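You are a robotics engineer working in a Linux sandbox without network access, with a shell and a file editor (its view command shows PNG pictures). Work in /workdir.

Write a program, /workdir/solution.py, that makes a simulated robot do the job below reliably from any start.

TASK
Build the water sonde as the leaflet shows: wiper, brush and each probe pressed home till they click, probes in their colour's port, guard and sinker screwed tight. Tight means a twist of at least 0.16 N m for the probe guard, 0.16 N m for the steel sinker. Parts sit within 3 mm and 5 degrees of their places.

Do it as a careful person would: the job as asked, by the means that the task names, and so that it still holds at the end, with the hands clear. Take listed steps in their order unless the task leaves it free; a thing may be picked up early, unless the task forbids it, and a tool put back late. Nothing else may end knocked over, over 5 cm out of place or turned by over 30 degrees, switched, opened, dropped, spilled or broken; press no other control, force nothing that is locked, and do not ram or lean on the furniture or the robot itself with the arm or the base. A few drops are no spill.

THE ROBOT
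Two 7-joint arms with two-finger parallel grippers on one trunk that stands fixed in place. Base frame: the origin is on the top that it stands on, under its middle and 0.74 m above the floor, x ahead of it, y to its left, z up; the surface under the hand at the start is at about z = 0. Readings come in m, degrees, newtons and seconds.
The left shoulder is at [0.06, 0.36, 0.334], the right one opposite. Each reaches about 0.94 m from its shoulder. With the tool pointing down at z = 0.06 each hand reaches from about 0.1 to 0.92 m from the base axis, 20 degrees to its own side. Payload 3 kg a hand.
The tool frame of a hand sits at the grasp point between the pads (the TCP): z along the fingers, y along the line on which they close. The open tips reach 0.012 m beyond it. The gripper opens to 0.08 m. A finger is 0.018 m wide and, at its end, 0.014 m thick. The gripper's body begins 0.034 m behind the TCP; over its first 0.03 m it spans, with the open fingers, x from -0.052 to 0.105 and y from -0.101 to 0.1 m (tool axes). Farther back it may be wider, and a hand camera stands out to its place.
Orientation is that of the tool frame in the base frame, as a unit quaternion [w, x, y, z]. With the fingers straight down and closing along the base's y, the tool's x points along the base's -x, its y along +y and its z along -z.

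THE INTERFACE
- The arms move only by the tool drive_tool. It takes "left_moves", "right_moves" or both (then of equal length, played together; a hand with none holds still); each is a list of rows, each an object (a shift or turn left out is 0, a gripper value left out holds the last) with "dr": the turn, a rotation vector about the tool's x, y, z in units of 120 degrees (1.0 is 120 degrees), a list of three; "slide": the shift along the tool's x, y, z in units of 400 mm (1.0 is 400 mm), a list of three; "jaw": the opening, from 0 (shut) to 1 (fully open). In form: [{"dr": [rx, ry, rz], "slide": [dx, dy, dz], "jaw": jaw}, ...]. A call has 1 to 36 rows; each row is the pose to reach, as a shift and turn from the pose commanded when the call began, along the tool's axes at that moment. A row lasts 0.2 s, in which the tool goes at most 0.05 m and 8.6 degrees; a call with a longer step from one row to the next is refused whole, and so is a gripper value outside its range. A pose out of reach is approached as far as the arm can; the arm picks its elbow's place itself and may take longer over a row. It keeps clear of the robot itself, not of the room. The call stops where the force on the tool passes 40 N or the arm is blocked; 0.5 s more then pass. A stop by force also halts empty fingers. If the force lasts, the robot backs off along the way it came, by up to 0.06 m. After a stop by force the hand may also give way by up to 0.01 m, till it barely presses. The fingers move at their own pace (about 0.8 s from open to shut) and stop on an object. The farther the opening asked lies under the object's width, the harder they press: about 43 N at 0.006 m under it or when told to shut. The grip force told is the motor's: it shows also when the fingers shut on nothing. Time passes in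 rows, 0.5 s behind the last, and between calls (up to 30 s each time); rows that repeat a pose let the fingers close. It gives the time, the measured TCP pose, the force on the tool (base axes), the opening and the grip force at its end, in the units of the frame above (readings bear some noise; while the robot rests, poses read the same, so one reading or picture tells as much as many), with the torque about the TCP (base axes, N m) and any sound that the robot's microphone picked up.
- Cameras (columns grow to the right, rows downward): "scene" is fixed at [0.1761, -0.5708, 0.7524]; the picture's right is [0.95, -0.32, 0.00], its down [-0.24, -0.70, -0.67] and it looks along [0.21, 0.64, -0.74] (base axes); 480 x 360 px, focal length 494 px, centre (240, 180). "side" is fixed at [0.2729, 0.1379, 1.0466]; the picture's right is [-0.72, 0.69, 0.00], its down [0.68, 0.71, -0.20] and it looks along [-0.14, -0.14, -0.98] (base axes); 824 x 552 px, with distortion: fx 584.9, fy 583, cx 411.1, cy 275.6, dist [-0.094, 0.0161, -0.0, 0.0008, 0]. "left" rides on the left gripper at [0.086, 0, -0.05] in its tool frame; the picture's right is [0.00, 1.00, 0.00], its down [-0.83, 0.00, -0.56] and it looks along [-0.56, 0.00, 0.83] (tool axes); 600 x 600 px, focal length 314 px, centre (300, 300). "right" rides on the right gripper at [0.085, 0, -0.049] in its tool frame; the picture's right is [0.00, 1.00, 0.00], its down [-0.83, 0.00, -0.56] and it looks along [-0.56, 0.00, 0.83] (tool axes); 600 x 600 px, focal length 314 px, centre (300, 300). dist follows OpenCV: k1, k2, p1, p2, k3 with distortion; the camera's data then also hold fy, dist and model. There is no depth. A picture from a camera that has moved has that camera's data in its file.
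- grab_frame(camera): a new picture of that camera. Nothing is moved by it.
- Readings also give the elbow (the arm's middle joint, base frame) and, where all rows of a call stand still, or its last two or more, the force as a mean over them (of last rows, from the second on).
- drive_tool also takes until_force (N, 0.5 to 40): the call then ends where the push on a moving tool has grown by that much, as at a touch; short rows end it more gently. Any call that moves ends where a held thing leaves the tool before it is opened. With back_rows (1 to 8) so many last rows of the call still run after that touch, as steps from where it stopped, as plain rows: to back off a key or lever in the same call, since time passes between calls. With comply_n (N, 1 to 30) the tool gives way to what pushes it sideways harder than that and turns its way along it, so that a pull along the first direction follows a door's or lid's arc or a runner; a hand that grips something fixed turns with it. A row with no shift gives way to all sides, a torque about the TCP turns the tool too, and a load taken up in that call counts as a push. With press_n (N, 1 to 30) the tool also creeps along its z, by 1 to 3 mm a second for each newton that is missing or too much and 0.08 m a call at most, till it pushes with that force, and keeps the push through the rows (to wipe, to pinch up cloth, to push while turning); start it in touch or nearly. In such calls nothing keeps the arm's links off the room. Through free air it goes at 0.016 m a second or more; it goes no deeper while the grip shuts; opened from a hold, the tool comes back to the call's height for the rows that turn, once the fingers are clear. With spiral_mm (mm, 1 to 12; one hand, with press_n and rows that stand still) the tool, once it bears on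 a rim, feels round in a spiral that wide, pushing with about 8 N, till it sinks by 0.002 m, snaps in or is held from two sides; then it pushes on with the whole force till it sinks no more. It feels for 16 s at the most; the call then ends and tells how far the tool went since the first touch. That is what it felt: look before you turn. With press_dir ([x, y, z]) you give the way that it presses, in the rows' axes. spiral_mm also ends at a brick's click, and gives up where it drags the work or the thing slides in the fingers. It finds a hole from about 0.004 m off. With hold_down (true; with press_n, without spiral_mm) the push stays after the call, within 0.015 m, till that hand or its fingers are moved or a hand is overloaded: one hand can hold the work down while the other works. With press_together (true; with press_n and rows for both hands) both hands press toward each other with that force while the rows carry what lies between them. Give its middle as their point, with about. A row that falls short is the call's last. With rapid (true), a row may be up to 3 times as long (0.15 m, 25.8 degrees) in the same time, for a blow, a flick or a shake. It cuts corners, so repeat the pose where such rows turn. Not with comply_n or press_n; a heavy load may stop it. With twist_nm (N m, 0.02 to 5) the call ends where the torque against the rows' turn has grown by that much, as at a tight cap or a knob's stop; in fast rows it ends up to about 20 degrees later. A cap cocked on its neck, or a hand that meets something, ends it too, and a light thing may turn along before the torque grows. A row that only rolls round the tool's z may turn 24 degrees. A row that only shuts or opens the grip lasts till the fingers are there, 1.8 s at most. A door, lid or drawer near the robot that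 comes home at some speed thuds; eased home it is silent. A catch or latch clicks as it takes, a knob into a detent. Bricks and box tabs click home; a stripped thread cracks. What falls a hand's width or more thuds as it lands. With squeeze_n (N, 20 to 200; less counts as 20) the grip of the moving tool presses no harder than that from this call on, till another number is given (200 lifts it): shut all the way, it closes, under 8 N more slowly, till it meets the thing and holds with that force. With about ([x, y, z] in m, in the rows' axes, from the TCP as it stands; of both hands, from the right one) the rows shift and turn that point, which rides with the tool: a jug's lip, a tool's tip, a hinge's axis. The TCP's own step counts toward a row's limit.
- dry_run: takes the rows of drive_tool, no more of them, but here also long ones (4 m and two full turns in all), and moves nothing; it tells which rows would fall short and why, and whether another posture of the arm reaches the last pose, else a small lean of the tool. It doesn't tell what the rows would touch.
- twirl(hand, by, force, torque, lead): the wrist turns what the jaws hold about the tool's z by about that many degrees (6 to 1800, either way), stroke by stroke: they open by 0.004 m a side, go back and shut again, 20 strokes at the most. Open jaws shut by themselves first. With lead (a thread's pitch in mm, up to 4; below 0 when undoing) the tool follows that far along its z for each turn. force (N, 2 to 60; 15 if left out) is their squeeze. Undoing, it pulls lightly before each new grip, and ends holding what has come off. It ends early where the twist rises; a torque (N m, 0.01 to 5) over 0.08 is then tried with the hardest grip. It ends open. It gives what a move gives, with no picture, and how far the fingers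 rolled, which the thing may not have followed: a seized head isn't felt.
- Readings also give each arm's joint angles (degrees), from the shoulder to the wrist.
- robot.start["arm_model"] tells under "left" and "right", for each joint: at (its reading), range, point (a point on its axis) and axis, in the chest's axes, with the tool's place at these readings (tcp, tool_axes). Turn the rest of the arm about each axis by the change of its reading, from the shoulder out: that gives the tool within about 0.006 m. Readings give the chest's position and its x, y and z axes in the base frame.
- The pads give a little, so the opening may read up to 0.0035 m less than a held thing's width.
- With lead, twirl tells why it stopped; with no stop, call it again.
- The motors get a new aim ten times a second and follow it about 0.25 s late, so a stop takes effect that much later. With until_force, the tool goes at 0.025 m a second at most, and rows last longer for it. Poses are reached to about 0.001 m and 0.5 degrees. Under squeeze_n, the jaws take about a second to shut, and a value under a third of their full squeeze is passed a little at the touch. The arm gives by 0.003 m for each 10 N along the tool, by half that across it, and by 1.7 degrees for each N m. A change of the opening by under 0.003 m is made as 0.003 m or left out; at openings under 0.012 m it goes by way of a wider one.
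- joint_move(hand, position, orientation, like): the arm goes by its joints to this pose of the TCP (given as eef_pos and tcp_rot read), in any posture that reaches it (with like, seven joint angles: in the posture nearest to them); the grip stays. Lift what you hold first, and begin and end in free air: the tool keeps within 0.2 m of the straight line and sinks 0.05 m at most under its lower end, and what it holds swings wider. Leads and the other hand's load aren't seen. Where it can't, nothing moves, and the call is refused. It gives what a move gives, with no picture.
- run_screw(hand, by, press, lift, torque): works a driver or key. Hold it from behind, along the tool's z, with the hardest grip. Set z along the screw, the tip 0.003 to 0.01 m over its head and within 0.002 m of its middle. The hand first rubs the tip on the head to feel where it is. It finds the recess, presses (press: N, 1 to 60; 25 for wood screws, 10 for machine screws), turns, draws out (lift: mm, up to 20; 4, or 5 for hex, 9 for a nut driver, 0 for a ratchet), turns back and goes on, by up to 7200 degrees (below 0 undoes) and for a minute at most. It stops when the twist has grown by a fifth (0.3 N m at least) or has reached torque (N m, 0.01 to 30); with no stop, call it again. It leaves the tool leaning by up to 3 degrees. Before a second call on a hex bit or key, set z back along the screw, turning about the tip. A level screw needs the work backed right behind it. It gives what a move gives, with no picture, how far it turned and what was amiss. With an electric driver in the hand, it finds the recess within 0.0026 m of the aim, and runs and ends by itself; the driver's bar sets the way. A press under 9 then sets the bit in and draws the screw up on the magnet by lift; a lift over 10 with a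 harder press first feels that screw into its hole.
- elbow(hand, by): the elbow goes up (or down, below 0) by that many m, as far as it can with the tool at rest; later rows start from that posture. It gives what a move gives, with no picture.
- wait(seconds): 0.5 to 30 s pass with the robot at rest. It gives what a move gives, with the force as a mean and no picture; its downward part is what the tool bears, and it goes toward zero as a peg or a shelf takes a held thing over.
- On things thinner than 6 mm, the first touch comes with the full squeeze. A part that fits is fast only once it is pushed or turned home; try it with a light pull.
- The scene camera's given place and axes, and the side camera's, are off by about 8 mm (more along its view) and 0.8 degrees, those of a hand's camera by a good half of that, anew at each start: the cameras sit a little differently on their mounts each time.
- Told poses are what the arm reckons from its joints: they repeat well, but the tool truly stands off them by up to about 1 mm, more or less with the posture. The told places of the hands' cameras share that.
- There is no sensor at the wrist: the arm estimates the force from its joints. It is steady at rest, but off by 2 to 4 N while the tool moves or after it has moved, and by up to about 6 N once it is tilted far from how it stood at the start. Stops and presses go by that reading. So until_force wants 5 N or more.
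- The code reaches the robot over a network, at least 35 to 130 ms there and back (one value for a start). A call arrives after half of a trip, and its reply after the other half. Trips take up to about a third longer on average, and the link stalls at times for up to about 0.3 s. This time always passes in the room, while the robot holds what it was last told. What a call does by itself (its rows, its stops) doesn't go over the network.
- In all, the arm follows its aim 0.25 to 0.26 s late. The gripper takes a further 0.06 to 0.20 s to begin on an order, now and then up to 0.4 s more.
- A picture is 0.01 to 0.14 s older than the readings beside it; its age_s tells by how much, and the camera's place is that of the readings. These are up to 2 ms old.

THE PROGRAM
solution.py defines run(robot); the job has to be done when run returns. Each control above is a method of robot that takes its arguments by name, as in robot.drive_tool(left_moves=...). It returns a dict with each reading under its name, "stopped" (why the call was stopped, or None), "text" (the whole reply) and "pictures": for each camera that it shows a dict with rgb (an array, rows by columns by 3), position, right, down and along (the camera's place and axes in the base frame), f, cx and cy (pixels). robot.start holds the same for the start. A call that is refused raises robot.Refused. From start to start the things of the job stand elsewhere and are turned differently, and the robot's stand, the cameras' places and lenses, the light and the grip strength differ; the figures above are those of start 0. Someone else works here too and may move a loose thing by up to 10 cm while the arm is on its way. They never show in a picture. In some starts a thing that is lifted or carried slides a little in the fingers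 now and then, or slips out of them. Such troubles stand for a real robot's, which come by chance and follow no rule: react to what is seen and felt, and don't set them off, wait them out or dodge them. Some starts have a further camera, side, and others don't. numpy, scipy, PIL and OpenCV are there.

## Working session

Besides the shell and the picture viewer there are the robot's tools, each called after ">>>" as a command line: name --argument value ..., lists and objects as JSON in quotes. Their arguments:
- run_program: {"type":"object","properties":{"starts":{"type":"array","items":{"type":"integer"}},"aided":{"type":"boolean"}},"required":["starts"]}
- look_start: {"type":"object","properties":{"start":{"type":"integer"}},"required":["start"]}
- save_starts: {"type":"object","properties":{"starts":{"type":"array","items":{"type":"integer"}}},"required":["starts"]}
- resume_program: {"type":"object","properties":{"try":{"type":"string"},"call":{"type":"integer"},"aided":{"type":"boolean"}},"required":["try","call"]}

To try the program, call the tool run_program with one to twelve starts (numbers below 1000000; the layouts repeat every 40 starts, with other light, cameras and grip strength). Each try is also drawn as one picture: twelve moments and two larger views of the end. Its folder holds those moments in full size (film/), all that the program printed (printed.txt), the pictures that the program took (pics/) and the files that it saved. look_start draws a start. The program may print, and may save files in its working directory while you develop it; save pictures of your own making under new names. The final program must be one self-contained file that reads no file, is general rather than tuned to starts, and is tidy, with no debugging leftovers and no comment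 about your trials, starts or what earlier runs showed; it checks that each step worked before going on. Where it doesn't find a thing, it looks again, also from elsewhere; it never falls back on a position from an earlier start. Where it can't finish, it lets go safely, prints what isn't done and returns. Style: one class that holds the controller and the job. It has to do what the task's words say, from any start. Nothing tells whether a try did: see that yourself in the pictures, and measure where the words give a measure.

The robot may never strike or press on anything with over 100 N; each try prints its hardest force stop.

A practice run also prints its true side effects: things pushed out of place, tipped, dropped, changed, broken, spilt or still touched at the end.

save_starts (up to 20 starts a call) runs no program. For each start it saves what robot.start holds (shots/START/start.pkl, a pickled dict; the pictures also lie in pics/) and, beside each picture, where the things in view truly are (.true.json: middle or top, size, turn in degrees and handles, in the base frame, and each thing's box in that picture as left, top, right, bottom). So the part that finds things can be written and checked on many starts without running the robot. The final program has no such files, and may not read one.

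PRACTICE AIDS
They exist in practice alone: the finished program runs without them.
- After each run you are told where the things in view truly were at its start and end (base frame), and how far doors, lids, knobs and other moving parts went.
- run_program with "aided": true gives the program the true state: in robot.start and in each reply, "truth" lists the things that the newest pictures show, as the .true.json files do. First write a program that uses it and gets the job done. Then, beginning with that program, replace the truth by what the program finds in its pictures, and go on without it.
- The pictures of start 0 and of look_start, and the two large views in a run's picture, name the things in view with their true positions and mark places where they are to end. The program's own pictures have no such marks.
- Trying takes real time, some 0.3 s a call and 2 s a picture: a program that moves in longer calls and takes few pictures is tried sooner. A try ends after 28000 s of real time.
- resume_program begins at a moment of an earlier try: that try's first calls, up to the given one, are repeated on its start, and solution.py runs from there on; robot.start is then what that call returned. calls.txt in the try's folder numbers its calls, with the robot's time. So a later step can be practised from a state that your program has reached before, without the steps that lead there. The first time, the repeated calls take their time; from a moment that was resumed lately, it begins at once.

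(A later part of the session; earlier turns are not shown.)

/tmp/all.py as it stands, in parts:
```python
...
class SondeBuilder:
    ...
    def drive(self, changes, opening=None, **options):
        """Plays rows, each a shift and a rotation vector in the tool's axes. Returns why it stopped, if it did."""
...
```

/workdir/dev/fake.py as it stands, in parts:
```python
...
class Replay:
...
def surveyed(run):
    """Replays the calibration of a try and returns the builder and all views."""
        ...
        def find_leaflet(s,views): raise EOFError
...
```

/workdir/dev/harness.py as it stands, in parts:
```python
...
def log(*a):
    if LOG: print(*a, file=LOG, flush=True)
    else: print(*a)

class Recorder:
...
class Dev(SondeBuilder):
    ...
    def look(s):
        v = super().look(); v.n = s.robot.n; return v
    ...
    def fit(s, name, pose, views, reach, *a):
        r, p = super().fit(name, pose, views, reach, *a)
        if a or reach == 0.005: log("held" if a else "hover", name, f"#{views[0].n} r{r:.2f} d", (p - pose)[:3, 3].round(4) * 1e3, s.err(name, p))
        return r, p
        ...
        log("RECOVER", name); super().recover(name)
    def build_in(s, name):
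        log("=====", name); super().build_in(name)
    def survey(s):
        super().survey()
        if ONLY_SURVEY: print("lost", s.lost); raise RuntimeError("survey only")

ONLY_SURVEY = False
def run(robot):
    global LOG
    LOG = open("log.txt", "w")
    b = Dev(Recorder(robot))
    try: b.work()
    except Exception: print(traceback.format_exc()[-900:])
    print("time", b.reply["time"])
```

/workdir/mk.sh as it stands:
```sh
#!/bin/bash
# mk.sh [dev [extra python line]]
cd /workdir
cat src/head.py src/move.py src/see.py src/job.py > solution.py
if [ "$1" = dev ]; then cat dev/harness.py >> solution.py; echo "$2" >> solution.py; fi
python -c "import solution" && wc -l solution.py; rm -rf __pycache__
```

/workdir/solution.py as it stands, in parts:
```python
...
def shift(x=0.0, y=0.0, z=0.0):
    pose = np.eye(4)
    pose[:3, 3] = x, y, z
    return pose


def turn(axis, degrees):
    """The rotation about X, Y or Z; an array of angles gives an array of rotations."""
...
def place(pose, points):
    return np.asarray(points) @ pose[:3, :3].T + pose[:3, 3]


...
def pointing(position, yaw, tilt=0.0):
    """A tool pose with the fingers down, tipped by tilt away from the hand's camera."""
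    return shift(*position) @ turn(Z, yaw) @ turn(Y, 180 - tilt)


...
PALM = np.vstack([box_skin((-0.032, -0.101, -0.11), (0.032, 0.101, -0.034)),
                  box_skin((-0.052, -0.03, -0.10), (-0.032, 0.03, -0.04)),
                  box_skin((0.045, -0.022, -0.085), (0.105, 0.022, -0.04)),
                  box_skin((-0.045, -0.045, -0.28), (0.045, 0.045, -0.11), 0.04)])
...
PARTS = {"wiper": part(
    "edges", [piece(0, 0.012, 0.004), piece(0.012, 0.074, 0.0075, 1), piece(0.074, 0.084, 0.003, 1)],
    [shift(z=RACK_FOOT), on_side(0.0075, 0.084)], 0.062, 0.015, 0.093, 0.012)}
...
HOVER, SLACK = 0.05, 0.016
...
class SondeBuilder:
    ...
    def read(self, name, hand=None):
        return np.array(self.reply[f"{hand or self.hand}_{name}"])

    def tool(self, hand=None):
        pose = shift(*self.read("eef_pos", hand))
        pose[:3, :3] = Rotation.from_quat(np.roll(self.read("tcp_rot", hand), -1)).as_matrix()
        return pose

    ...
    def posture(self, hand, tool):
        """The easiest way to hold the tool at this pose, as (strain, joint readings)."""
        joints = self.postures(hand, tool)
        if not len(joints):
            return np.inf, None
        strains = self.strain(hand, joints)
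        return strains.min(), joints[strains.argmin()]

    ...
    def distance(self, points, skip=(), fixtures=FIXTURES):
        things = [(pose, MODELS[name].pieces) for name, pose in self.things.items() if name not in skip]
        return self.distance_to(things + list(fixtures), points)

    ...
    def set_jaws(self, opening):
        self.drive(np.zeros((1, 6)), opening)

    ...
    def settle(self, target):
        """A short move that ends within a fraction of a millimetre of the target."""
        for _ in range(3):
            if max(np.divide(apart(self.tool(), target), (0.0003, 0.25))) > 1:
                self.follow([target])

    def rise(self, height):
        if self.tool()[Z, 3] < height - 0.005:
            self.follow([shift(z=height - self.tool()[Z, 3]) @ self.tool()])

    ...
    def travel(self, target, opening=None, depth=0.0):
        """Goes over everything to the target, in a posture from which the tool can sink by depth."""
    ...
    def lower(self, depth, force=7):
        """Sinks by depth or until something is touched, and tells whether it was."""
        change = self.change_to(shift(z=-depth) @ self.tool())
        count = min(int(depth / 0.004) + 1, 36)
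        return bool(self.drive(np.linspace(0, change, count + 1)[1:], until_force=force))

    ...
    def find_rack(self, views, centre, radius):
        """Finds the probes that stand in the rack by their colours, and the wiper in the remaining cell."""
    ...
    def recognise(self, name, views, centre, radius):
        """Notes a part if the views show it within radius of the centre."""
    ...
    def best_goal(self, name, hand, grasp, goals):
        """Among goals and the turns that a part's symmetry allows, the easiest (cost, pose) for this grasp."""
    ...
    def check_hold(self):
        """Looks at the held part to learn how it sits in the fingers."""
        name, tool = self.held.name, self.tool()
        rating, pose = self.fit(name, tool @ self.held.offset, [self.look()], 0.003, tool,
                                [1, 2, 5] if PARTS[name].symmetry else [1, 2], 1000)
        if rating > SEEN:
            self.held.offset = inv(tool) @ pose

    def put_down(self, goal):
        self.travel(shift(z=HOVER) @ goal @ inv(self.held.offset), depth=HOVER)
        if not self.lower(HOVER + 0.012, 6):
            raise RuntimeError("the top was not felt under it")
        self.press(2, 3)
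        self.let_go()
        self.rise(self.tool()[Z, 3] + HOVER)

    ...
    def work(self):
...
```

View /tmp/g.png

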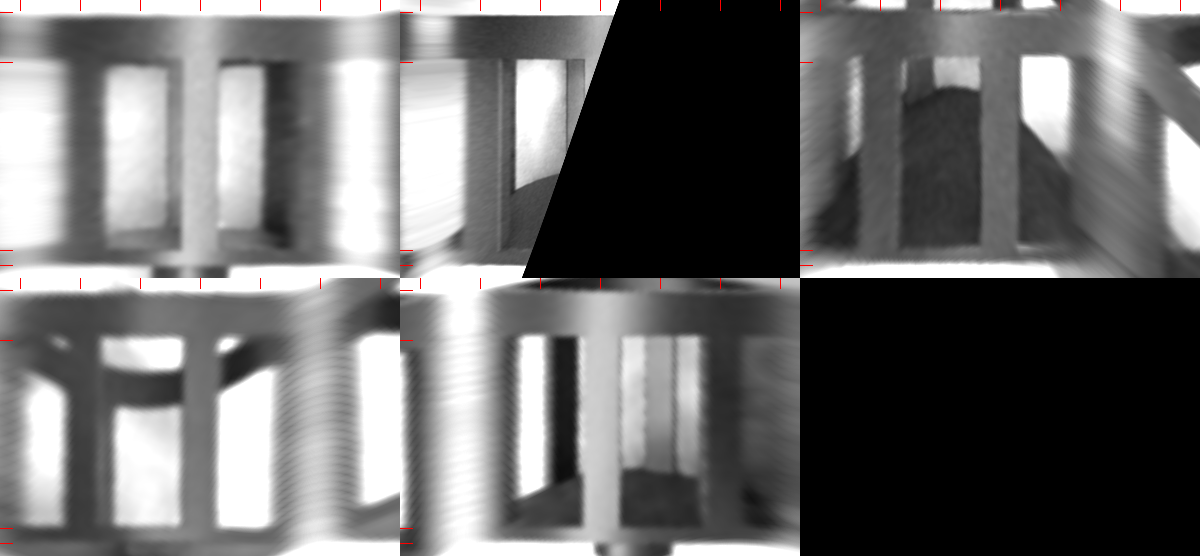

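```bash
cd /workdir; python - <<'E'
s=open('dev/harness.py').read()
s=s.replace('''        log("=====", name); super().build_in(name)''','''        log("=====", name, "after call", s.robot.n); pickle.dump(s.state(), open(f"state_{s.robot.n}.pkl", "wb")); super().build_in(name)
    def state(s):
        return {k: v for k, v in s.__dict__.items() if k not in ("robot", "reply", "troubles")}''')
s=s.replace('''    def survey(s):
        super().survey()''','''    def survey(s):
        if STATE: return
        super().survey()''')
s=s.replace('''ONLY_SURVEY = False
''','''ONLY_SURVEY, STATE, SCRIPT = False, None, None
''')
s=s.replace('''    b = Dev(Recorder(robot))
    try: b.work()
''','''    if STATE:
        import base64
        b = Dev.__new__(Dev); b.__dict__.update(pickle.loads(base64.b64decode(STATE)), robot=Recorder(robot), reply=robot.start, troubles=(RuntimeError, robot.Refused))
    else: b = Dev(Recorder(robot))
    try: SCRIPT(b) if SCRIPT else b.work()
''')
s=s.replace('''    def build_in(s, name):
''','''    def build_in(s, name):
        if name in s.built: return
''')
open('dev/harness.py','w').write(s)
E
cd dev; python - <<'E'
from fake import *
import base64
b,V=surveyed('017_start48'); views=[v for v in V if abs(v.tool[Z,3]-0.43)<0.005][:5]; c=b.things['sonde'][:3,3]; b.lost=set(PARTS)
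b.find_leaflet(views); b.find_rack(views,c,0.48)
for n in('guard','brush','sinker'): b.recognise(n,views,c,0.48)
pickle.dump(b.state(),open('/tmp/st48.pkl','wb'))
E
cat > ../rs.sh <<'E'
#!/bin/bash
# rs.sh state.pkl [script.py]
cd /workdir; ./mk.sh dev "STATE = '$(base64 -w0 $1)'"; [ -n "$2" ] && cat $2 >> solution.py; true
E
chmod +x ../rs.sh
cat > e1.py <<'E'
def SCRIPT(b):
    g=b.things['guard']; grasp=shift(z=0.06)@turn(Z,180)@shift(0.038)@turn(Y,-90)
    opts=[(b.posture('right',g@grasp@turn(Z,s))[0]+0.01/max(b.distance(place(g@grasp@turn(Z,s),PALM),('guard',)).min(),1e-4),s) for s in(0,180)]; log(opts)
    T=g@grasp@turn(Z,min(opts)[1])
    b.travel(shift(z=HOVER)@T,0.026,HOVER); r,g2=b.fit('guard',g,[b.look()],0.005); T=g2@inv(g)@T; b.settle(shift(z=HOVER)@T)
    log('touch',b.lower(HOVER,8)); b.look(); b.set_jaws(0); b.look()
    b.held=Record(name='guard',offset=inv(b.tool())@g2); b.things.pop('guard'); PARTS['guard'].width=float(b.read('finger_gap'))
    b.rise(0.3); b.look(); b.check_hold()
    spot=shift(0.40,-0.33)
    c,goal=b.best_goal('guard','right',inv(b.held.offset),[spot,shift(0.62,-0.4)]); log(c,goal)
    b.travel(shift(z=0.1)@goal@inv(b.held.offset)); b.look(); b.check_hold(); log(b.robot.grab_frame(camera='side')['truth'][-4:])
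    b.put_down(goal); b.look(); b.robot.grab_frame(camera='side'); log(b.robot.truth['probe guard'])
    b.travel(pointing((0.42,-0.08,0.42),0),0.03)
    b.hand='left'; b.travel(pointing((0.42,0.25,0.40),-90,50),0.08); b.look()
    for y in(90,180):
        b.hand='right'; b.travel(pointing((0.42,-0.08,0.42),y)); b.hand='left'; b.look()
E
../rs.sh /tmp/st48.pkl dev/e1.py
```

```text
find purple probe [4, 6, 20, 22, 24] r0.58 err[1.9 0.1 0.0] yaw 0.0 true -120.0 tilt 0
note red probe [0.2502 0.3142 0.01  ] err[1.2 0.2 0.0] yaw 0.0 true -120.0 tilt 0
note yellow probe [0.2435 0.2022 0.01  ] err[0.5 0.2 0.0] yaw 0.0 true -120.0 tilt 0
note green probe [0.225  0.2706 0.01  ] err[1.0 0.6 0.0] yaw 0.0 true -120.0 tilt 0
note blue probe [0.2682 0.2454 0.01  ] err[0.2 0.4 0.0] yaw 0.0 true -120.0 tilt 0
note purple probe [0.2943 0.2894 0.01  ] err[2.3 0.4 0.0] yaw 0.0 true -120.0 tilt 0
note wiper [0.2002 0.2274 0.01  ] err[1.2 0.4 0.0] yaw 0.0 true -120.0 tilt 0
find guard [4, 6, 20, 22, 24] r0.65 err[0.4 -0.3 -0.5] yaw 130.6 true -147.0 tilt 90
note guard [ 0.187  -0.056   0.0425] err[0.4 -0.3 -0.5] yaw 130.6 true -147.0 tilt 90
find brush [4, 6, 20, 22, 24] r0.85 err[-0.1 -1.2 -0.3] yaw 151.2 true -29.0 tilt 0
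note brush [ 0.3269 -0.2252  0.    ] err[-0.1 -1.2 -0.3] yaw 151.2 true -29.0 tilt 0
find sinker [4, 6, 20, 22, 24] r0.39 err[0.3 -2.2 0.0] yaw 0.0 true -131.0 tilt 0
note sinker [ 0.4933 -0.2242  0.    ] err[0.3 -2.2 0.0] yaw 0.0 true -131.0 tilt 0
1195 solution.py
```

>>> resume_program --try "017_start48" --call 36 --aided true

```text
start 48: the program ran to its end; ended at 93 s after 14 calls; force stops 0; side effects: sn guard is still touched; picture: runs/018_start48/film.png
truly, at the start (base frame, m): wiper motor middle [0.199, 0.227, 0.052], turned -120.0 degrees; acidity probe middle [0.268, 0.245, 0.047], turned -120.0 degrees; conductivity probe middle [0.249, 0.314, 0.047], turned -120.0 degrees; oxygen probe middle [0.243, 0.202, 0.047], turned -120.0 degrees; turbidity probe middle [0.224, 0.27, 0.047], turned -120.0 degrees; nitrate probe middle [0.292, 0.289, 0.047], turned -120.0 degrees; wiper brush middle [0.327, -0.224, 0.008], turned -29.0 degrees; probe guard middle [0.144, -0.006, 0.043], turned -147.0 degrees; steel sinker middle [0.493, -0.222, 0.011], turned -131.0 degrees; leaflet middle [0.541, 0.048, 0.133], turned -88.0 degrees; bleed knob middle [0.39, 0.46, 0.01], turned -90.0 degrees; extraction cartridge middle [0.295, 0.441, 0.047], turned -90.0 degrees; vacuum gauge middle [0.4, 0.55, 0.017], turned -90.0 degrees; extraction cartridge middle [0.295, 0.487, 0.047], turned -90.0 degrees; extraction cartridge middle [0.295, 0.533, 0.047], turned -90.0 degrees
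truly, at the end (base frame, m): wiper motor middle [0.199, 0.227, 0.052], turned -120.0 degrees; acidity probe middle [0.268, 0.245, 0.047], turned -120.0 degrees; conductivity probe middle [0.249, 0.314, 0.047], turned -120.0 degrees; oxygen probe middle [0.243, 0.202, 0.047], turned -120.0 degrees; turbidity probe middle [0.224, 0.27, 0.047], turned -120.0 degrees; nitrate probe middle [0.292, 0.289, 0.047], turned -120.0 degrees; wiper brush middle [0.327, -0.224, 0.008], turned -29.0 degrees; probe guard middle [0.143, -0.006, 0.265], turned -143.0 degrees; steel sinker middle [0.493, -0.222, 0.011], turned -131.0 degrees; leaflet middle [0.604, 0.74, 0.133], turned -90.0 degrees; probe block middle [0.246, 0.258, 0.011], turned -120.0 degrees; leaflet middle [0.541, 0.048, 0.133], turned -88.0 degrees
Traceback (most recent call last):
  File "solution.py", line 1192, in run
    try: SCRIPT(b) if SCRIPT else b.work()
         ~~~~~~^^^
  File "solution.py", line 1206, in SCRIPT
    b.travel(shift(z=0.1)@goal@inv(b.held.offset)); b.look(); b.check_hold(); log(b.robot.grab_frame(camera='side')['truth'][-4:])
    ~~~~~~~~^^^^^^^^^^^^^^^^^^^^^^^^^^^^^^^^^^^^^^
  File "solution.py", line 375, in travel
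    raise RuntimeError("a pose is out of reach")
RuntimeError: a pose is out of reach

time 92.7
```

```bash
cd /workdir; ls runs | tail -1; cut -c1-230 runs/018*/log.txt
```

```text
018_start48
[(np.float64(2.3244431626140285), 0), (np.float64(1.9386655691198038), 180)]
  #1 t81.9 r 22  p[0.1465 -0.0110 0.2513] F[0 0 1] Tz0.01 g0.0261 q[26 -40 51 156 37 58 -83]
  #2 t83.1 r 3  p[0.1484 -0.0100 0.1310] F[0 -0 1] Tz-0.06 g0.0261 q[11 -17 73 161 36 29 -80]
hover guard #4 r0.65 d [-0.2  0.4  0. ] err[-0.0 -0.0 -0.5] yaw 130.9 true -147.0 tilt 90
  #5 t84.2 r 1  p[0.1481 -0.0102 0.1299] F[0 0 1] Tz-0.08 g0.0261 q[11 -17 73 162 36 28 -80]
  #6 t84.9 r 1  p[0.1477 -0.0106 0.1314] F[1 0 0] Tz0.07 g0.0261 q[12 -17 72 162 36 29 -80]
  #7 t85.7 r 1  p[0.1469 -0.0095 0.1300] F[1 0 0] Tz0.04 g0.0261 q[11 -17 73 161 36 28 -80]
  #8 t88.9 r 13 {'until_force': 8} p[0.1470 -0.0101 0.0794] F[0 0 1] Tz-0.02 g0.0261 q[-35 -12 120 161 37 17 -81]
touch False
  #10 t90.2 r 1  p[0.1469 -0.0102 0.0795] F[-0 0 1] Tz-0.02 g0.0125 q[-35 -12 120 161 37 17 -81]
  #12 t92.7 r 6  p[0.1462 -0.0106 0.3002] F[-0 0 -1] Tz-0.09 g0.0125 q[31 -43 43 153 31 65 -80]
held guard #14 r0.48 d [ 0.5  0.4 -1.1] err[0.7 -0.1 -2.9] yaw 130.9 true -142.0 tilt 90
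inf [[ 1.    0.    0.    0.4 ]
 [ 0.    1.    0.   -0.33]
 [ 0.    0.    1.    0.  ]
 [ 0.    0.    0.    1.  ]]
```

```bash
cd /workdir; cat > dev/e1.py <<'E'
def SCRIPT(b):
    b.travel(pointing((0.42,-0.2,0.2),0),0.03)
    for d in [0,0,1e-4,1e-4,1e-4,5e-4,5e-4,5e-4,-5e-4,-5e-4,-5e-4,-3e-4,0.005,-0.005,0.005,-0.005,0.005,-0.005]: b.drive([[d,0,0,0,0,0]])
    for d in [0.005,-0.005,0.005,-0.005]: b.drive([[d,0,0,0,0,0]]*4)
    for d in [0.01,-0.01,0.01,-0.01]: b.drive([[0,0,d/2,0,0,0],[0,0,d,0,0,0]],until_force=8)
    b.travel(pointing((0.42,-0.08,0.42),0),0.03)
    b.hand='left'; b.travel(pointing((0.42,0.25,0.40),-90,50),0.08); b.look()
    for y in(90,180):
        b.hand='right'; b.travel(pointing((0.42,-0.08,0.42),y)); b.hand='left'; b.look()
E
./rs.sh /tmp/st48.pkl dev/e1.py
```

```text
1195 solution.py
```

>>> resume_program --try "017_start48" --call 36

```text
start 48: the program ran to its end; ended at 126 s after 36 calls; force stops 0; side effects: none; picture: runs/019_start48/film.png
truly, at the start (base frame, m): wiper motor middle [0.199, 0.227, 0.052], turned -120.0 degrees; acidity probe middle [0.268, 0.245, 0.047], turned -120.0 degrees; conductivity probe middle [0.249, 0.314, 0.047], turned -120.0 degrees; oxygen probe middle [0.243, 0.202, 0.047], turned -120.0 degrees; turbidity probe middle [0.224, 0.27, 0.047], turned -120.0 degrees; nitrate probe middle [0.292, 0.289, 0.047], turned -120.0 degrees; wiper brush middle [0.327, -0.224, 0.008], turned -29.0 degrees; probe guard middle [0.144, -0.006, 0.043], turned -147.0 degrees; steel sinker middle [0.493, -0.222, 0.011], turned -131.0 degrees; leaflet middle [0.541, 0.048, 0.133], turned -88.0 degrees; bleed knob middle [0.39, 0.46, 0.01], turned -90.0 degrees; extraction cartridge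 middle [0.295, 0.441, 0.047], turned -90.0 degrees; vacuum gauge middle [0.4, 0.55, 0.017], turned -90.0 degrees; extraction cartridge middle [0.295, 0.487, 0.047], turned -90.0 degrees; extraction cartridge middle [0.295, 0.533, 0.047], turned -90.0 degrees
truly, at the end (base frame, m): wiper motor middle [0.199, 0.227, 0.052], turned -120.0 degrees; acidity probe middle [0.268, 0.245, 0.047], turned -120.0 degrees; conductivity probe middle [0.249, 0.314, 0.047], turned -120.0 degrees; oxygen probe middle [0.243, 0.202, 0.047], turned -120.0 degrees; turbidity probe middle [0.224, 0.27, 0.047], turned -120.0 degrees; nitrate probe middle [0.292, 0.289, 0.047], turned -120.0 degrees; wiper brush middle [0.327, -0.224, 0.008], turned -29.0 degrees; probe guard middle [0.144, -0.006, 0.043], turned -147.0 degrees; steel sinker middle [0.493, -0.222, 0.011], turned -131.0 degrees; leaflet middle [0.541, 0.048, 0.133], turned -88.0 degrees; extraction cartridge middle [0.295, 0.441, 0.047], turned -90.0 degrees; probe block middle [0.246, 0.258, 0.011], turned -120.0 degrees; bleed knob middle [0.39, 0.46, 0.01], turned -90.0 degrees; extraction cartridge middle [0.295, 0.487, 0.047], turned -90.0 degrees
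time 125.8
```

```bash
cd /workdir; cut -c1-130 runs/019*/log.txt | sed 's/F\[.*q\[/q[/'
```

```text
  #1 t81.9 r 22  p[0.4132 -0.1243 0.4494] q[-4 -29 31 126 15 80 -53]
  #2 t85.9 r 17  p[0.4188 -0.1992 0.2004] q[-26 -21 53 155 26 42 5]
  #3 t86.7 r 1  p[0.4188 -0.1991 0.2006] q[-25 -21 53 155 26 42 5]
  #4 t87.4 r 1  p[0.4188 -0.1991 0.2005] q[-25 -21 53 155 26 42 5]
  #5 t88.2 r 1  p[0.4188 -0.1991 0.2005] q[-25 -21 53 155 26 42 5]
  #6 t89.0 r 1  p[0.4188 -0.1991 0.2005] q[-25 -21 53 155 26 42 5]
  #7 t89.7 r 1  p[0.4188 -0.1991 0.2005] q[-25 -21 53 155 26 42 5]
  #8 t90.5 r 1  p[0.4188 -0.1991 0.2006] q[-25 -21 53 155 26 42 5]
  #9 t91.3 r 1  p[0.4179 -0.1994 0.1997] q[-25 -21 53 155 26 41 5]
  #10 t92.0 r 1  p[0.4182 -0.1994 0.2000] q[-25 -21 53 155 26 41 5]
  #11 t92.8 r 1  p[0.4182 -0.1994 0.2000] q[-25 -21 53 155 26 41 5]
  #12 t93.6 r 1  p[0.4182 -0.1994 0.2000] q[-25 -21 53 155 26 41 5]
  #13 t94.3 r 1  p[0.4191 -0.1992 0.1999] q[-26 -21 53 155 26 41 5]
  #14 t95.1 r 1  p[0.4190 -0.1992 0.1999] q[-26 -21 53 155 26 41 5]
  #15 t95.9 r 1  p[0.4144 -0.1990 0.1999] q[-25 -22 52 156 27 42 5]
  #16 t96.7 r 1  p[0.4192 -0.1994 0.1998] q[-26 -21 53 155 26 41 5]
  #17 t97.4 r 1  p[0.4143 -0.1994 0.1997] q[-24 -22 52 156 27 42 5]
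  #18 t98.2 r 1  p[0.4194 -0.1992 0.1996] q[-26 -21 53 155 26 41 5]
  #19 t99.0 r 1  p[0.4145 -0.1993 0.1996] q[-24 -22 52 156 27 42 5]
  #20 t99.7 r 1  p[0.4192 -0.1996 0.1997] q[-25 -21 52 155 26 41 5]
  #21 t101.1 r 4  p[0.4140 -0.1994 0.1996] q[-24 -22 52 156 27 42 5]
  #22 t102.5 r 4  p[0.4186 -0.1991 0.2003] q[-25 -21 52 155 26 41 5]
  #23 t103.9 r 4  p[0.4145 -0.1997 0.2002] q[-24 -22 52 156 26 42 5]
  #24 t105.2 r 4  p[0.4194 -0.1991 0.2001] q[-25 -21 52 155 26 41 5]
  #25 t106.2 r 2 {'until_force': 8} p[0.4194 -0.1994 0.1905] q[-26 -19 53 155 25 39 6]
  #26 t107.2 r 2 {'until_force': 8} p[0.4193 -0.1994 0.1999] q[-25 -21 52 155 25 41 5]
  #27 t108.1 r 2 {'until_force': 8} p[0.4194 -0.1994 0.1901] q[-26 -19 53 155 25 39 6]
  #28 t109.1 r 2 {'until_force': 8} p[0.4192 -0.1991 0.1997] q[-26 -21 53 155 26 41 5]
  #29 t112.1 r 12  p[0.4201 -0.0802 0.4207] q[-22 -32 50 124 24 78 18]
  #30 t117.1 l 22  p[0.4212 0.2495 0.4301] q[60 -61 -52 149 3 58 -71]
  #31 t117.9 l 1  p[0.4200 0.2498 0.4005] q[60 -61 -54 152 2 55 -74]
  #33 t121.8 r 16  p[0.4201 -0.0799 0.4200] q[-2 -24 34 126 13 74 -63]
  #35 t125.8 r 16  p[0.4200 -0.0801 0.4197] q[14 -20 21 126 8 74 -149]
```

```bash
cd /workdir && ls && wc -l src/*.py && cat src/head.py src/move.py
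```

```text
dev
mk.sh
mont.py
pics
rs.sh
runs
shots
solution.py
src
start0
tab.py
  170 src/head.py
  442 src/job.py
  232 src/move.py
  264 src/see.py
 1108 total
"""Builds the water sonde: wiper, five probes, brush, guard and sinker, in the leaflet's order.

The hand cameras find every thing by matching a model of it, and calibrate themselves on the
sonde's port rings. Each part is looked at again just before it is taken and while it is held,
is seated by touch, and is checked by its click, its height or its twist.
Poses are 4x4 matrices in the base frame; lengths are in metres and angles in degrees.
"""

import itertools
from operator import itemgetter
from types import SimpleNamespace as Record

import cv2
import numpy as np
from numpy.linalg import inv, norm
from scipy.optimize import least_squares, linear_sum_assignment, minimize
from scipy.spatial.transform import Rotation, Slerp

X, Y, Z = range(3)
first = itemgetter(0)


def shift(x=0.0, y=0.0, z=0.0):
    pose = np.eye(4)
    pose[:3, 3] = x, y, z
    return pose


def turn(axis, degrees):
    """The rotation about X, Y or Z; an array of angles gives an array of rotations."""
    angle = np.radians(degrees)
    i, j = (axis + 1) % 3, (axis + 2) % 3
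    pose = np.zeros(np.shape(angle) + (4, 4)) + np.eye(4)
    pose[..., i, i] = pose[..., j, j] = np.cos(angle)
    pose[..., j, i], pose[..., i, j] = np.sin(angle), -np.sin(angle)
    return pose


def motion(vector):
    """The pose made of a shift and a rotation vector in radians."""
    pose = shift(*vector[:3])
    pose[:3, :3] = cv2.Rodrigues(np.array(vector[3:], float))[0]
    return pose


def spin_of(pose):
    return Rotation.from_matrix(pose[:3, :3]).as_rotvec(degrees=True)


def place(pose, points):
    return np.asarray(points) @ pose[:3, :3].T + pose[:3, 3]


def bearing(vector):
    return np.degrees(np.arctan2(vector[1], vector[0]))


def wrap(degrees, middle=0.0):
    return (degrees - middle + 180) % 360 - 180 + middle


def pointing(position, yaw, tilt=0.0):
    """A tool pose with the fingers down, tipped by tilt away from the hand's camera."""
    return shift(*position) @ turn(Z, yaw) @ turn(Y, 180 - tilt)


def apart(pose, other):
    """How far one pose is from another, as a length and an angle."""
    change = inv(pose) @ other
    return norm(change[:3, 3]), norm(spin_of(change))


def piece(bottom, top, radius, weight=0.0, half=None):
    """An upright prism with rounded corners. Its weight tells how it looks: above 0 it shows
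    the thing's cue, below 0 it does not, 0 leaves that open, and None is never drawn."""
    half = np.array(half or (radius, radius))
    angles = np.radians(np.arange(7.5, 360, 15))
    around = np.c_[np.cos(angles), np.sin(angles)]
    rim = np.sign(around) * (half - radius) + radius * around
    corners = np.vstack([np.c_[rim, np.full(len(rim), z)] for z in (bottom, top)])
    return Record(bottom=bottom, top=top, radius=radius, half=half, weight=weight, corners=corners)


def box_skin(low, high, spacing=0.014):
    """Points spread over the faces of a box."""
    axes = [np.linspace(a, b, int(abs(b - a) / spacing) + 2) for a, b in zip(low, high)]
    points = np.array(list(itertools.product(*axes)))
    return points[(np.isclose(points, low) | np.isclose(points, high)).any(axis=1)]


def finger_skin(outline):
    """Points spread over a stretch of a finger that has this outline in the tool's y and z."""
    edges = np.linspace(outline, np.roll(outline, 1, axis=0), 4, endpoint=False).reshape(-1, 2)
    return np.array([(x, y, z) for x in (-0.009, 0, 0.009) for y, z in edges])


def on_side(radius, length):
    """The pose of a thing that lies on its side with its middle over the origin."""
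    return shift(-length / 2, 0, radius) @ turn(Y, 90)


# The robot. The left arm reads its odd joints mirrored.
SHOULDERS = {"left": np.array([0.06, 0.36, 0.334]), "right": np.array([0.06, -0.36, 0.334])}
MIRROR = {"left": np.array([-1, 1, -1, 1, -1, 1, -1]), "right": np.ones(7)}
UPPER_ARM, FOREARM, WRIST = np.array([[0.0825, 0, 0.316], [-0.0825, 0, 0.384], [-0.088, 0, 0.207]])
LIMITS = np.array([[-164, 164], [-99, 99], [-164, 164], [6, 174], [-164, 164], [-33, 179], [-209, 119]])
PARKED = np.array([60, 0, -100, 100, 0, 80, 0])
STROKE = {"left": (95, -190), "right": (-190, 95)}
FULL_OPENING, HIGH = 0.08, 0.45
FINGER = [finger_skin([(0, 0.010), (0.015, 0.010), (0.015, -0.006), (0, -0.006)]),
          finger_skin([(0.008, -0.006), (0.016, -0.006), (0.027, -0.022), (0.013, -0.022)]),
          finger_skin([(0.013, -0.022), (0.027, -0.022), (0.027, -0.036), (0.006, -0.036), (0.006, -0.029)])]
PALM = np.vstack([box_skin((-0.032, -0.101, -0.11), (0.032, 0.101, -0.034)),
                  box_skin((-0.052, -0.03, -0.10), (-0.032, 0.03, -0.04)),
                  box_skin((0.045, -0.022, -0.085), (0.105, 0.022, -0.04)),
                  box_skin((-0.045, -0.045, -0.28), (0.045, 0.045, -0.11), 0.04)])
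FIXTURES = [(shift(), [piece(0, 0.095, 0.02, half=(0.07, 0.05)), piece(0, 1.2, 0.01, half=(0.04, 0.025))])]
FIXTURES += [(shift(*shoulder[:2]), [piece(0, 0.42, 0.075)]) for shoulder in SHOULDERS.values()]

# The job. A part's origin is the middle of its foot, and z is up once it is built in.
HUES = {"red": (2, 0.3), "yellow": (42, 0.25), "green": (133, 0.12), "blue": (224, 0.3), "purple": (272, 0.12),
        "orange": (18, 0.35)}
COLOURS = ("red", "yellow", "green", "blue", "purple")
HEAD, PORT_CIRCLE, RACK_FOOT, THREAD_TURNS = 0.105, 0.029, 0.010, 3
RACK_CELLS = np.array([(x, y, RACK_FOOT) for x in (-0.05, 0, 0.05) for y in (-0.025, 0.025)])
UPRIGHT = np.eye(4)


def part(cue, pieces, rests, grip, width, home, entry, lead=0.0, symmetry=0):
    """grip: height of the grasp on the part; home: height of its foot when built in; entry: how
    far above that it meets its seat; lead: its thread's pitch; symmetry: 0 if it is round."""
    return Record(cue=cue, pieces=pieces, rests=rests, grip=grip, width=width, home=home,
                  entry=entry, lead=lead, symmetry=symmetry)


PARTS = {"wiper": part(
    "edges", [piece(0, 0.012, 0.004), piece(0.012, 0.074, 0.0075, 1), piece(0.074, 0.084, 0.003, 1)],
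    [shift(z=RACK_FOOT), on_side(0.0075, 0.084)], 0.062, 0.015, 0.093, 0.012)}
PARTS.update({f"{colour} probe": part(
    colour, [piece(0, 0.012, 0.004, -1), piece(0.012, 0.016, 0.007, -1), piece(0.016, 0.064, 0.007, 1),
             piece(0.064, 0.071, 0.007, -1), piece(0.071, 0.074, 0.0055, -1)],
    [shift(z=RACK_FOOT), on_side(0.007, 0.080)], 0.056, 0.014, 0.093, 0.012) for colour in COLOURS})
RACKED = tuple(PARTS)
PARTS["brush"] = part(
    "orange", [piece(0, 0.006, 0.001, -1, (0.033, 0.004)), piece(0.006, 0.015, 0.001, 1, (0.034, 0.006)),
               piece(0.006, 0.0155, 0.007, 1)],
    [UPRIGHT], 0.0145, 0.014, 0.168, 0.009, symmetry=180)
PARTS["guard"] = part(
    "dark", [piece(0, 0.020, 0.0425, 0.7), piece(0.020, 0.095, 0.0425, 0.25), piece(0.095, 0.101, 0.0425, 1),
             piece(0.101, 0.119, 0.016, 2), piece(0.119, 0.131, 0.004)],
    [UPRIGHT, on_side(0.0425, 0.11)], 0.118, 0.0315, 0.0955, 0.0095, lead=0.0015)
PARTS["sinker"] = part(
    "edges", [piece(0, 0.0205, 0.021, 1), piece(0.0205, 0.022, 0.0195, 1)],
    [UPRIGHT], 0.016, 0.042, 0.214, 0.0125, lead=0.00125)

MODELS = dict(PARTS)
MODELS.update({f"{colour} ring": Record(
    cue=colour, pieces=[piece(0, 0.0001, 0.008, 1), piece(0.0001, 0.0002, 0.005, -1)],
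    rests=[shift(z=HEAD)], symmetry=0) for colour in COLOURS})
MODELS["sonde"] = Record(pieces=[piece(0, 0.006, 0.002, half=(0.06, 0.06)), piece(0.006, 0.035, 0.05),
                                 piece(0.006, 0.035, 0.005, None, (0.075, 0.025)), piece(0.035, HEAD, 0.039)])
MODELS["rack"] = Record(pieces=[piece(0, 0.022, 0.001, half=(0.075, 0.05))])
MODELS["leaflet"] = Record(
    cue="cream", pieces=[piece(0, 0.305, 0.001, 1, (0.002, 0.21))], rests=[turn(Y, 30)], symmetry=360)
MODELS["easel"] = Record(pieces=[piece(0, 0.05 * k, 0.001, None, (0.195 - 0.029 * k, 0.21)) for k in range(1, 6)])

SURVEY = {"left": (0.22, 0.0), "right": (-0.5, -0.26, -0.02)}
CALIBRATION = ((0, 0.25, 0.0), (80, 0.17, 0.01), (0, 0.17, -0.02), (-85, 0.24, 0.03), (-170, 0.18, 0.0))
HOVER, SLACK = 0.05, 0.016
TWIST, ATTEMPTS, WORKSPACE, SEEN, WORST = 0.3, 6, 0.48, 0.2, 16


class SondeBuilder:
    """Drives one arm at a time, with the other one parked, and builds the sonde with it."""

    def __init__(self, robot):
        self.robot, self.reply = robot, robot.start
        self.troubles = (RuntimeError, robot.Refused)
        self.hand = self.held = None
        self.clicked = False
        self.things, self.built, self.lost = {}, [], set()
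        self.seats, self.ports, self.casts, self.failed_grasps = {}, {}, {}, []
        self.corrections = {hand: np.eye(4) for hand in SHOULDERS}
        self.mounts = {hand: inv(self.tool(hand)) @ self.told_camera(robot.start["pictures"][hand])
                       for hand in SHOULDERS}

    def read(self, name, hand=None):
        return np.array(self.reply[f"{hand or self.hand}_{name}"])

    def tool(self, hand=None):
        pose = shift(*self.read("eef_pos", hand))
        pose[:3, :3] = Rotation.from_quat(np.roll(self.read("tcp_rot", hand), -1)).as_matrix()
        return pose

    # ---------------------------------------------------------------- the arm and its room

    @staticmethod
    def links(hand, joints):
        """The poses of the elbow, the wrist and the tool for one set of joint readings or many."""
        q = (joints * MIRROR[hand]).T
        elbow = shift(*SHOULDERS[hand]) @ turn(Z, q[0]) @ turn(Y, q[1]) @ turn(Z, q[2]) @ shift(*UPPER_ARM)
        wrist = elbow @ turn(Y, q[3]) @ shift(*FOREARM)
        return elbow, wrist, wrist @ turn(Z, q[4]) @ turn(Y, q[5]) @ shift(*WRIST) @ turn(Z, q[6])

    @staticmethod
    def postures(hand, tool):
        """The joint readings that put the tool at this pose, for every few degrees of the last joint."""
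        q7 = np.arange(*LIMITS[6], 3.0) * MIRROR[hand][6]
        wrist = tool @ turn(Z, -q7) @ shift(*-WRIST)
        reach = np.einsum("nji,nj->in", wrist[:, :3, :3], wrist[:, :3, 3] - SHOULDERS[hand])
        upper, fore, found = norm(UPPER_ARM), norm(FOREARM), []
        with np.errstate(invalid="ignore"):
            bend = np.arccos((norm(reach, axis=0) ** 2 - upper ** 2 - fore ** 2) / (2 * upper * fore))
            q4 = np.degrees(bend) + bearing(UPPER_ARM[[Z, X]]) - bearing(FOREARM[[Z, X]])
            chord = (turn(Y, -q4)[:, :3, :3] @ UPPER_ARM + FOREARM).T
            swing = np.degrees(np.arccos(chord[Z] / np.hypot(reach[X], reach[Z])))
            for side, lean in itertools.product((1, -1), repeat=2):
                q6 = side * swing - bearing(reach[[Z, X]])
                q5 = bearing(chord) - bearing(np.einsum("nij,jn->in", turn(Y, q6)[:, :3, :3], reach))
                arm = wrist @ turn(Y, -q6) @ turn(Z, -q5) @ turn(Y, -q4)
                q2 = lean * np.degrees(np.arccos(arm[:, Z, Z]))
                q1, q3 = bearing(lean * arm[:, :2, Z].T), bearing((-lean * arm[:, Z, X], lean * arm[:, Z, Y]))
                found.append(np.column_stack([q1, q2, q3, q4, q5, q6, q7]))
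            joints = wrap(np.vstack(found) * MIRROR[hand], LIMITS.mean(axis=1))
            return joints[((joints > LIMITS[:, 0] + 3) & (joints < LIMITS[:, 1] - 3)).all(axis=1)]

    def strain(self, hand, joints):
        """How awkward postures are: near limits, twisted, with a low elbow or with links near things."""
        margins = np.minimum(joints - LIMITS[:, 0], LIMITS[:, 1] - joints)
        elbow, wrist, _ = (pose[:, :3, 3] for pose in self.links(hand, joints))
        room = self.distance(np.linspace(elbow, wrist, 5).reshape(-1, 3)).reshape(5, -1).min(axis=0)
        room = np.minimum(room, wrist[:, Z])
        return ((np.maximum(20 - margins, 0) ** 2).sum(axis=1) / 100 + (np.maximum(0.09 - room, 0) / 0.015) ** 2
                + (joints[:, 0] / 150) ** 2 + (joints[:, 2] / 70) ** 2 + (joints[:, 4] / 80) ** 4
                + (np.maximum(20 - joints[:, 5], 0) / 10) ** 2 + 3 * (0.66 - elbow[:, Z]))

    def posture(self, hand, tool):
        """The easiest way to hold the tool at this pose, as (strain, joint readings)."""
        joints = self.postures(hand, tool)
        if not len(joints):
            return np.inf, None
        strains = self.strain(hand, joints)
        return strains.min(), joints[strains.argmin()]

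    @staticmethod
    def fingers(gap):
        return [(points + [0, gap / 2, 0]) * [1, side, 1] for points in FINGER for side in (1, -1)]

    def body(self, gap):
        """Points on the hand and on what it holds, in the tool's frame."""
        load = [place(self.held.offset, p.corners) for p in PARTS[self.held.name].pieces] if self.held else []
        return np.vstack([PALM] + self.fingers(gap) + load)

    @staticmethod
    def distance_to(solids, points):
        """For each point, the distance to the nearest of the (pose, pieces); 0.2 at most."""
        nearest = np.full(len(points), 0.2)
        for pose, pieces in solids:
            local = place(inv(pose), points)
            near = np.abs(local[:, :2]).max(axis=1) < 0.15 + max(p.half.max() for p in pieces)
            x, y, z = local[near].T
            for p in pieces:
                dx, dy = np.abs(x) - p.half[X] + p.radius, np.abs(y) - p.half[Y] + p.radius
                side = np.hypot(np.maximum(dx, 0), np.maximum(dy, 0)) - p.radius
                end = np.maximum(p.bottom - z, z - p.top)
                nearest[near] = np.minimum(nearest[near], np.hypot(np.maximum(side, 0), np.maximum(end, 0)))
        return nearest

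    def distance(self, points, skip=(), fixtures=FIXTURES):
        things = [(pose, MODELS[name].pieces) for name, pose in self.things.items() if name not in skip]
        return self.distance_to(things + list(fixtures), points)

    # ---------------------------------------------------------------- moving

    def drive(self, changes, opening=None, **options):
        """Plays rows, each a shift and a rotation vector in the tool's axes. Returns why it stopped, if it did."""
        rows = [{"slide": [float(v) / 0.4 for v in row[:3]], "dr": [float(v) / 120 for v in row[3:]]}
                for row in changes]
        if opening is not None:
            rows[0]["jaw"] = float(min(opening / FULL_OPENING, 1))
        self.reply = self.robot.drive_tool(**{f"{self.hand}_moves": rows}, **options)
        self.clicked |= any(sound in str(self.reply.get("heard")) for sound in ("snap", "click"))
        if self.held and opening is None and not self.holds(self.held.name):
            raise RuntimeError("it slipped out of the fingers")
        return self.reply["stopped"]

    def holds(self, name):
        return abs(self.read("finger_gap") - PARTS[name].width) < 0.0045

    def set_jaws(self, opening):
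        self.drive(np.zeros((1, 6)), opening)

    def change_to(self, pose):
        change = inv(self.tool()) @ pose
        return np.r_[change[:3, 3], spin_of(change)]

    def follow(self, *legs, opening=None):
        """Moves through free air along lists of poses, with a short rest at the end of each."""
        path, last = [], self.tool()
        for leg in legs:
            poses = np.array([last, *leg])
            steps = [max(np.divide(apart(a, b), (0.044, 7.5))) + 1e-6 for a, b in zip(poses, poses[1:])]
            marks = np.r_[0, np.cumsum(steps)]
            stops = np.linspace(0, marks[-1], int(marks[-1]) + 2)[1:]
            rows = np.tile(np.eye(4), (len(stops), 1, 1))
            rows[:, :3, :3] = Slerp(marks, Rotation.from_matrix(poses[:, :3, :3]))(stops).as_matrix()
            rows[:, :3, 3] = np.column_stack([np.interp(stops, marks, poses[:, axis, 3]) for axis in range(3)])
            path += [*rows] + [poses[-1]] * int(len(rows) > 1 and leg is not legs[-1])
            last = poses[-1]
        for start in range(0, len(path), 22):
            changes = [self.change_to(pose) for pose in path[start:start + 22]]
            if norm(changes[0][:3]) > 0.0495 or norm(changes[0][3:]) > 8.5:
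                return False
            stopped = self.drive(changes, opening)
            if stopped:
                raise RuntimeError(stopped)
        return max(np.divide(apart(self.tool(), last), (0.004, 2))) < 1

    def settle(self, target):
        """A short move that ends within a fraction of a millimetre of the target."""
        for _ in range(3):
            if max(np.divide(apart(self.tool(), target), (0.0003, 0.25))) > 1:
                self.follow([target])

    def rise(self, height):
        if self.tool()[Z, 3] < height - 0.005:
            self.follow([shift(z=height - self.tool()[Z, 3]) @ self.tool()])

    def swing(self, joints):
        """Moves by the joints, high above everything."""
        self.rise(HIGH)
        tool = self.links(self.hand, joints)[2]
        rotation = np.roll(Rotation.from_matrix(tool[:3, :3]).as_quat(), 1)
        self.reply = self.robot.joint_move(hand=self.hand, position=tool[:3, 3].tolist(),
                                           orientation=rotation.tolist(), like=np.float64(joints).tolist())

    def relax(self):
        """Brings the elbow back up when it has drifted into an awkward posture."""
        now = self.read("joint angles")
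        strain, joints = self.posture(self.hand, self.tool())
        if self.strain(self.hand, now[None])[0] > strain + 0.8:
            rise = np.diff(self.links(self.hand, np.array([now, joints]))[0][:, Z, 3])[0]
            if rise > 0.005:
                self.reply = self.robot.elbow(hand=self.hand, by=float(rise))

    def use(self, hand):
        """Makes this the working hand and parks the other one."""
        if hand != self.hand:
            self.hand = next(other for other in SHOULDERS if other != hand)
            self.swing(PARKED)
            self.hand = hand

    def route(self, target, joints):
        """Up, across as the joints would go, and down, at the lowest height that clears everything."""
        across = self.links(self.hand, np.linspace(self.read("joint angles"), joints, 16))[2]
        across[0], across[-1] = self.tool(), target
        body = self.body(max(self.read("finger_gap"), 0.03))
        for height in np.arange(max(across[0, Z, 3], target[Z, 3]), 0.7, 0.02):
            across[:, Z, 3] = height
            points = np.vstack([place(pose, body) for pose in across])
            if min(points[:, Z].min() - 0.02, self.distance(points, fixtures=()).min()) > 0.016:
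                break
        return across[:1], across[1:], [target]

    def can_sink(self, depth):
        slide = self.change_to(shift(z=-depth) @ self.tool())[:3] / 0.4
        reply = self.robot.dry_run(**{f"{self.hand}_moves": [{"slide": slide.tolist()}]})
        return "fall short" not in reply["text"]

    def travel(self, target, opening=None, depth=0.0):
        """Goes over everything to the target, in a posture from which the tool can sink by depth."""
        joints = self.posture(self.hand, shift(z=-depth) @ target)[1]
        above = self.postures(self.hand, shift(z=max(HIGH - target[Z, 3], 0)) @ target)
        if joints is None:
            raise RuntimeError("a pose is out of reach")
        self.relax()
        twisted = np.abs(joints - self.read("joint angles"))[4] > 75
        for by_joints in (twisted, True):
            if by_joints and len(above):
                self.swing(above[norm(above - joints, axis=1).argmin()])
            if self.follow(*self.route(target, joints), opening=opening) and (not depth or self.can_sink(depth)):
                return
        raise RuntimeError("a pose is out of reach")

    def lower(self, depth, force=7):
        """Sinks by depth or until something is touched, and tells whether it was."""
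        change = self.change_to(shift(z=-depth) @ self.tool())
        count = min(int(depth / 0.004) + 1, 36)
        return bool(self.drive(np.linspace(0, change, count + 1)[1:], until_force=force))

    def press(self, force, rows, **options):
        """Pushes straight down with this force."""
        down = -self.tool()[Z, :3]
        self.drive(np.zeros((rows, 6)), press_n=force, press_dir=down.tolist(), **options)

    def roll(self, degrees, step=23.0, lead=0.0, **options):
        """Turns the tool about its z, following a thread's lead, and returns how far it went."""
        count = min(int(abs(degrees) / step) + 1, 36)
        degrees = np.clip(degrees, -step * count, step * count)
        before = self.tool()
        stopped = self.drive(np.linspace(0, [0, 0, lead * degrees / 360, 0, 0, degrees], count + 1)[1:], **options)
        return wrap(bearing((inv(before) @ self.tool())[:2, X]), degrees / 2), stopped
```

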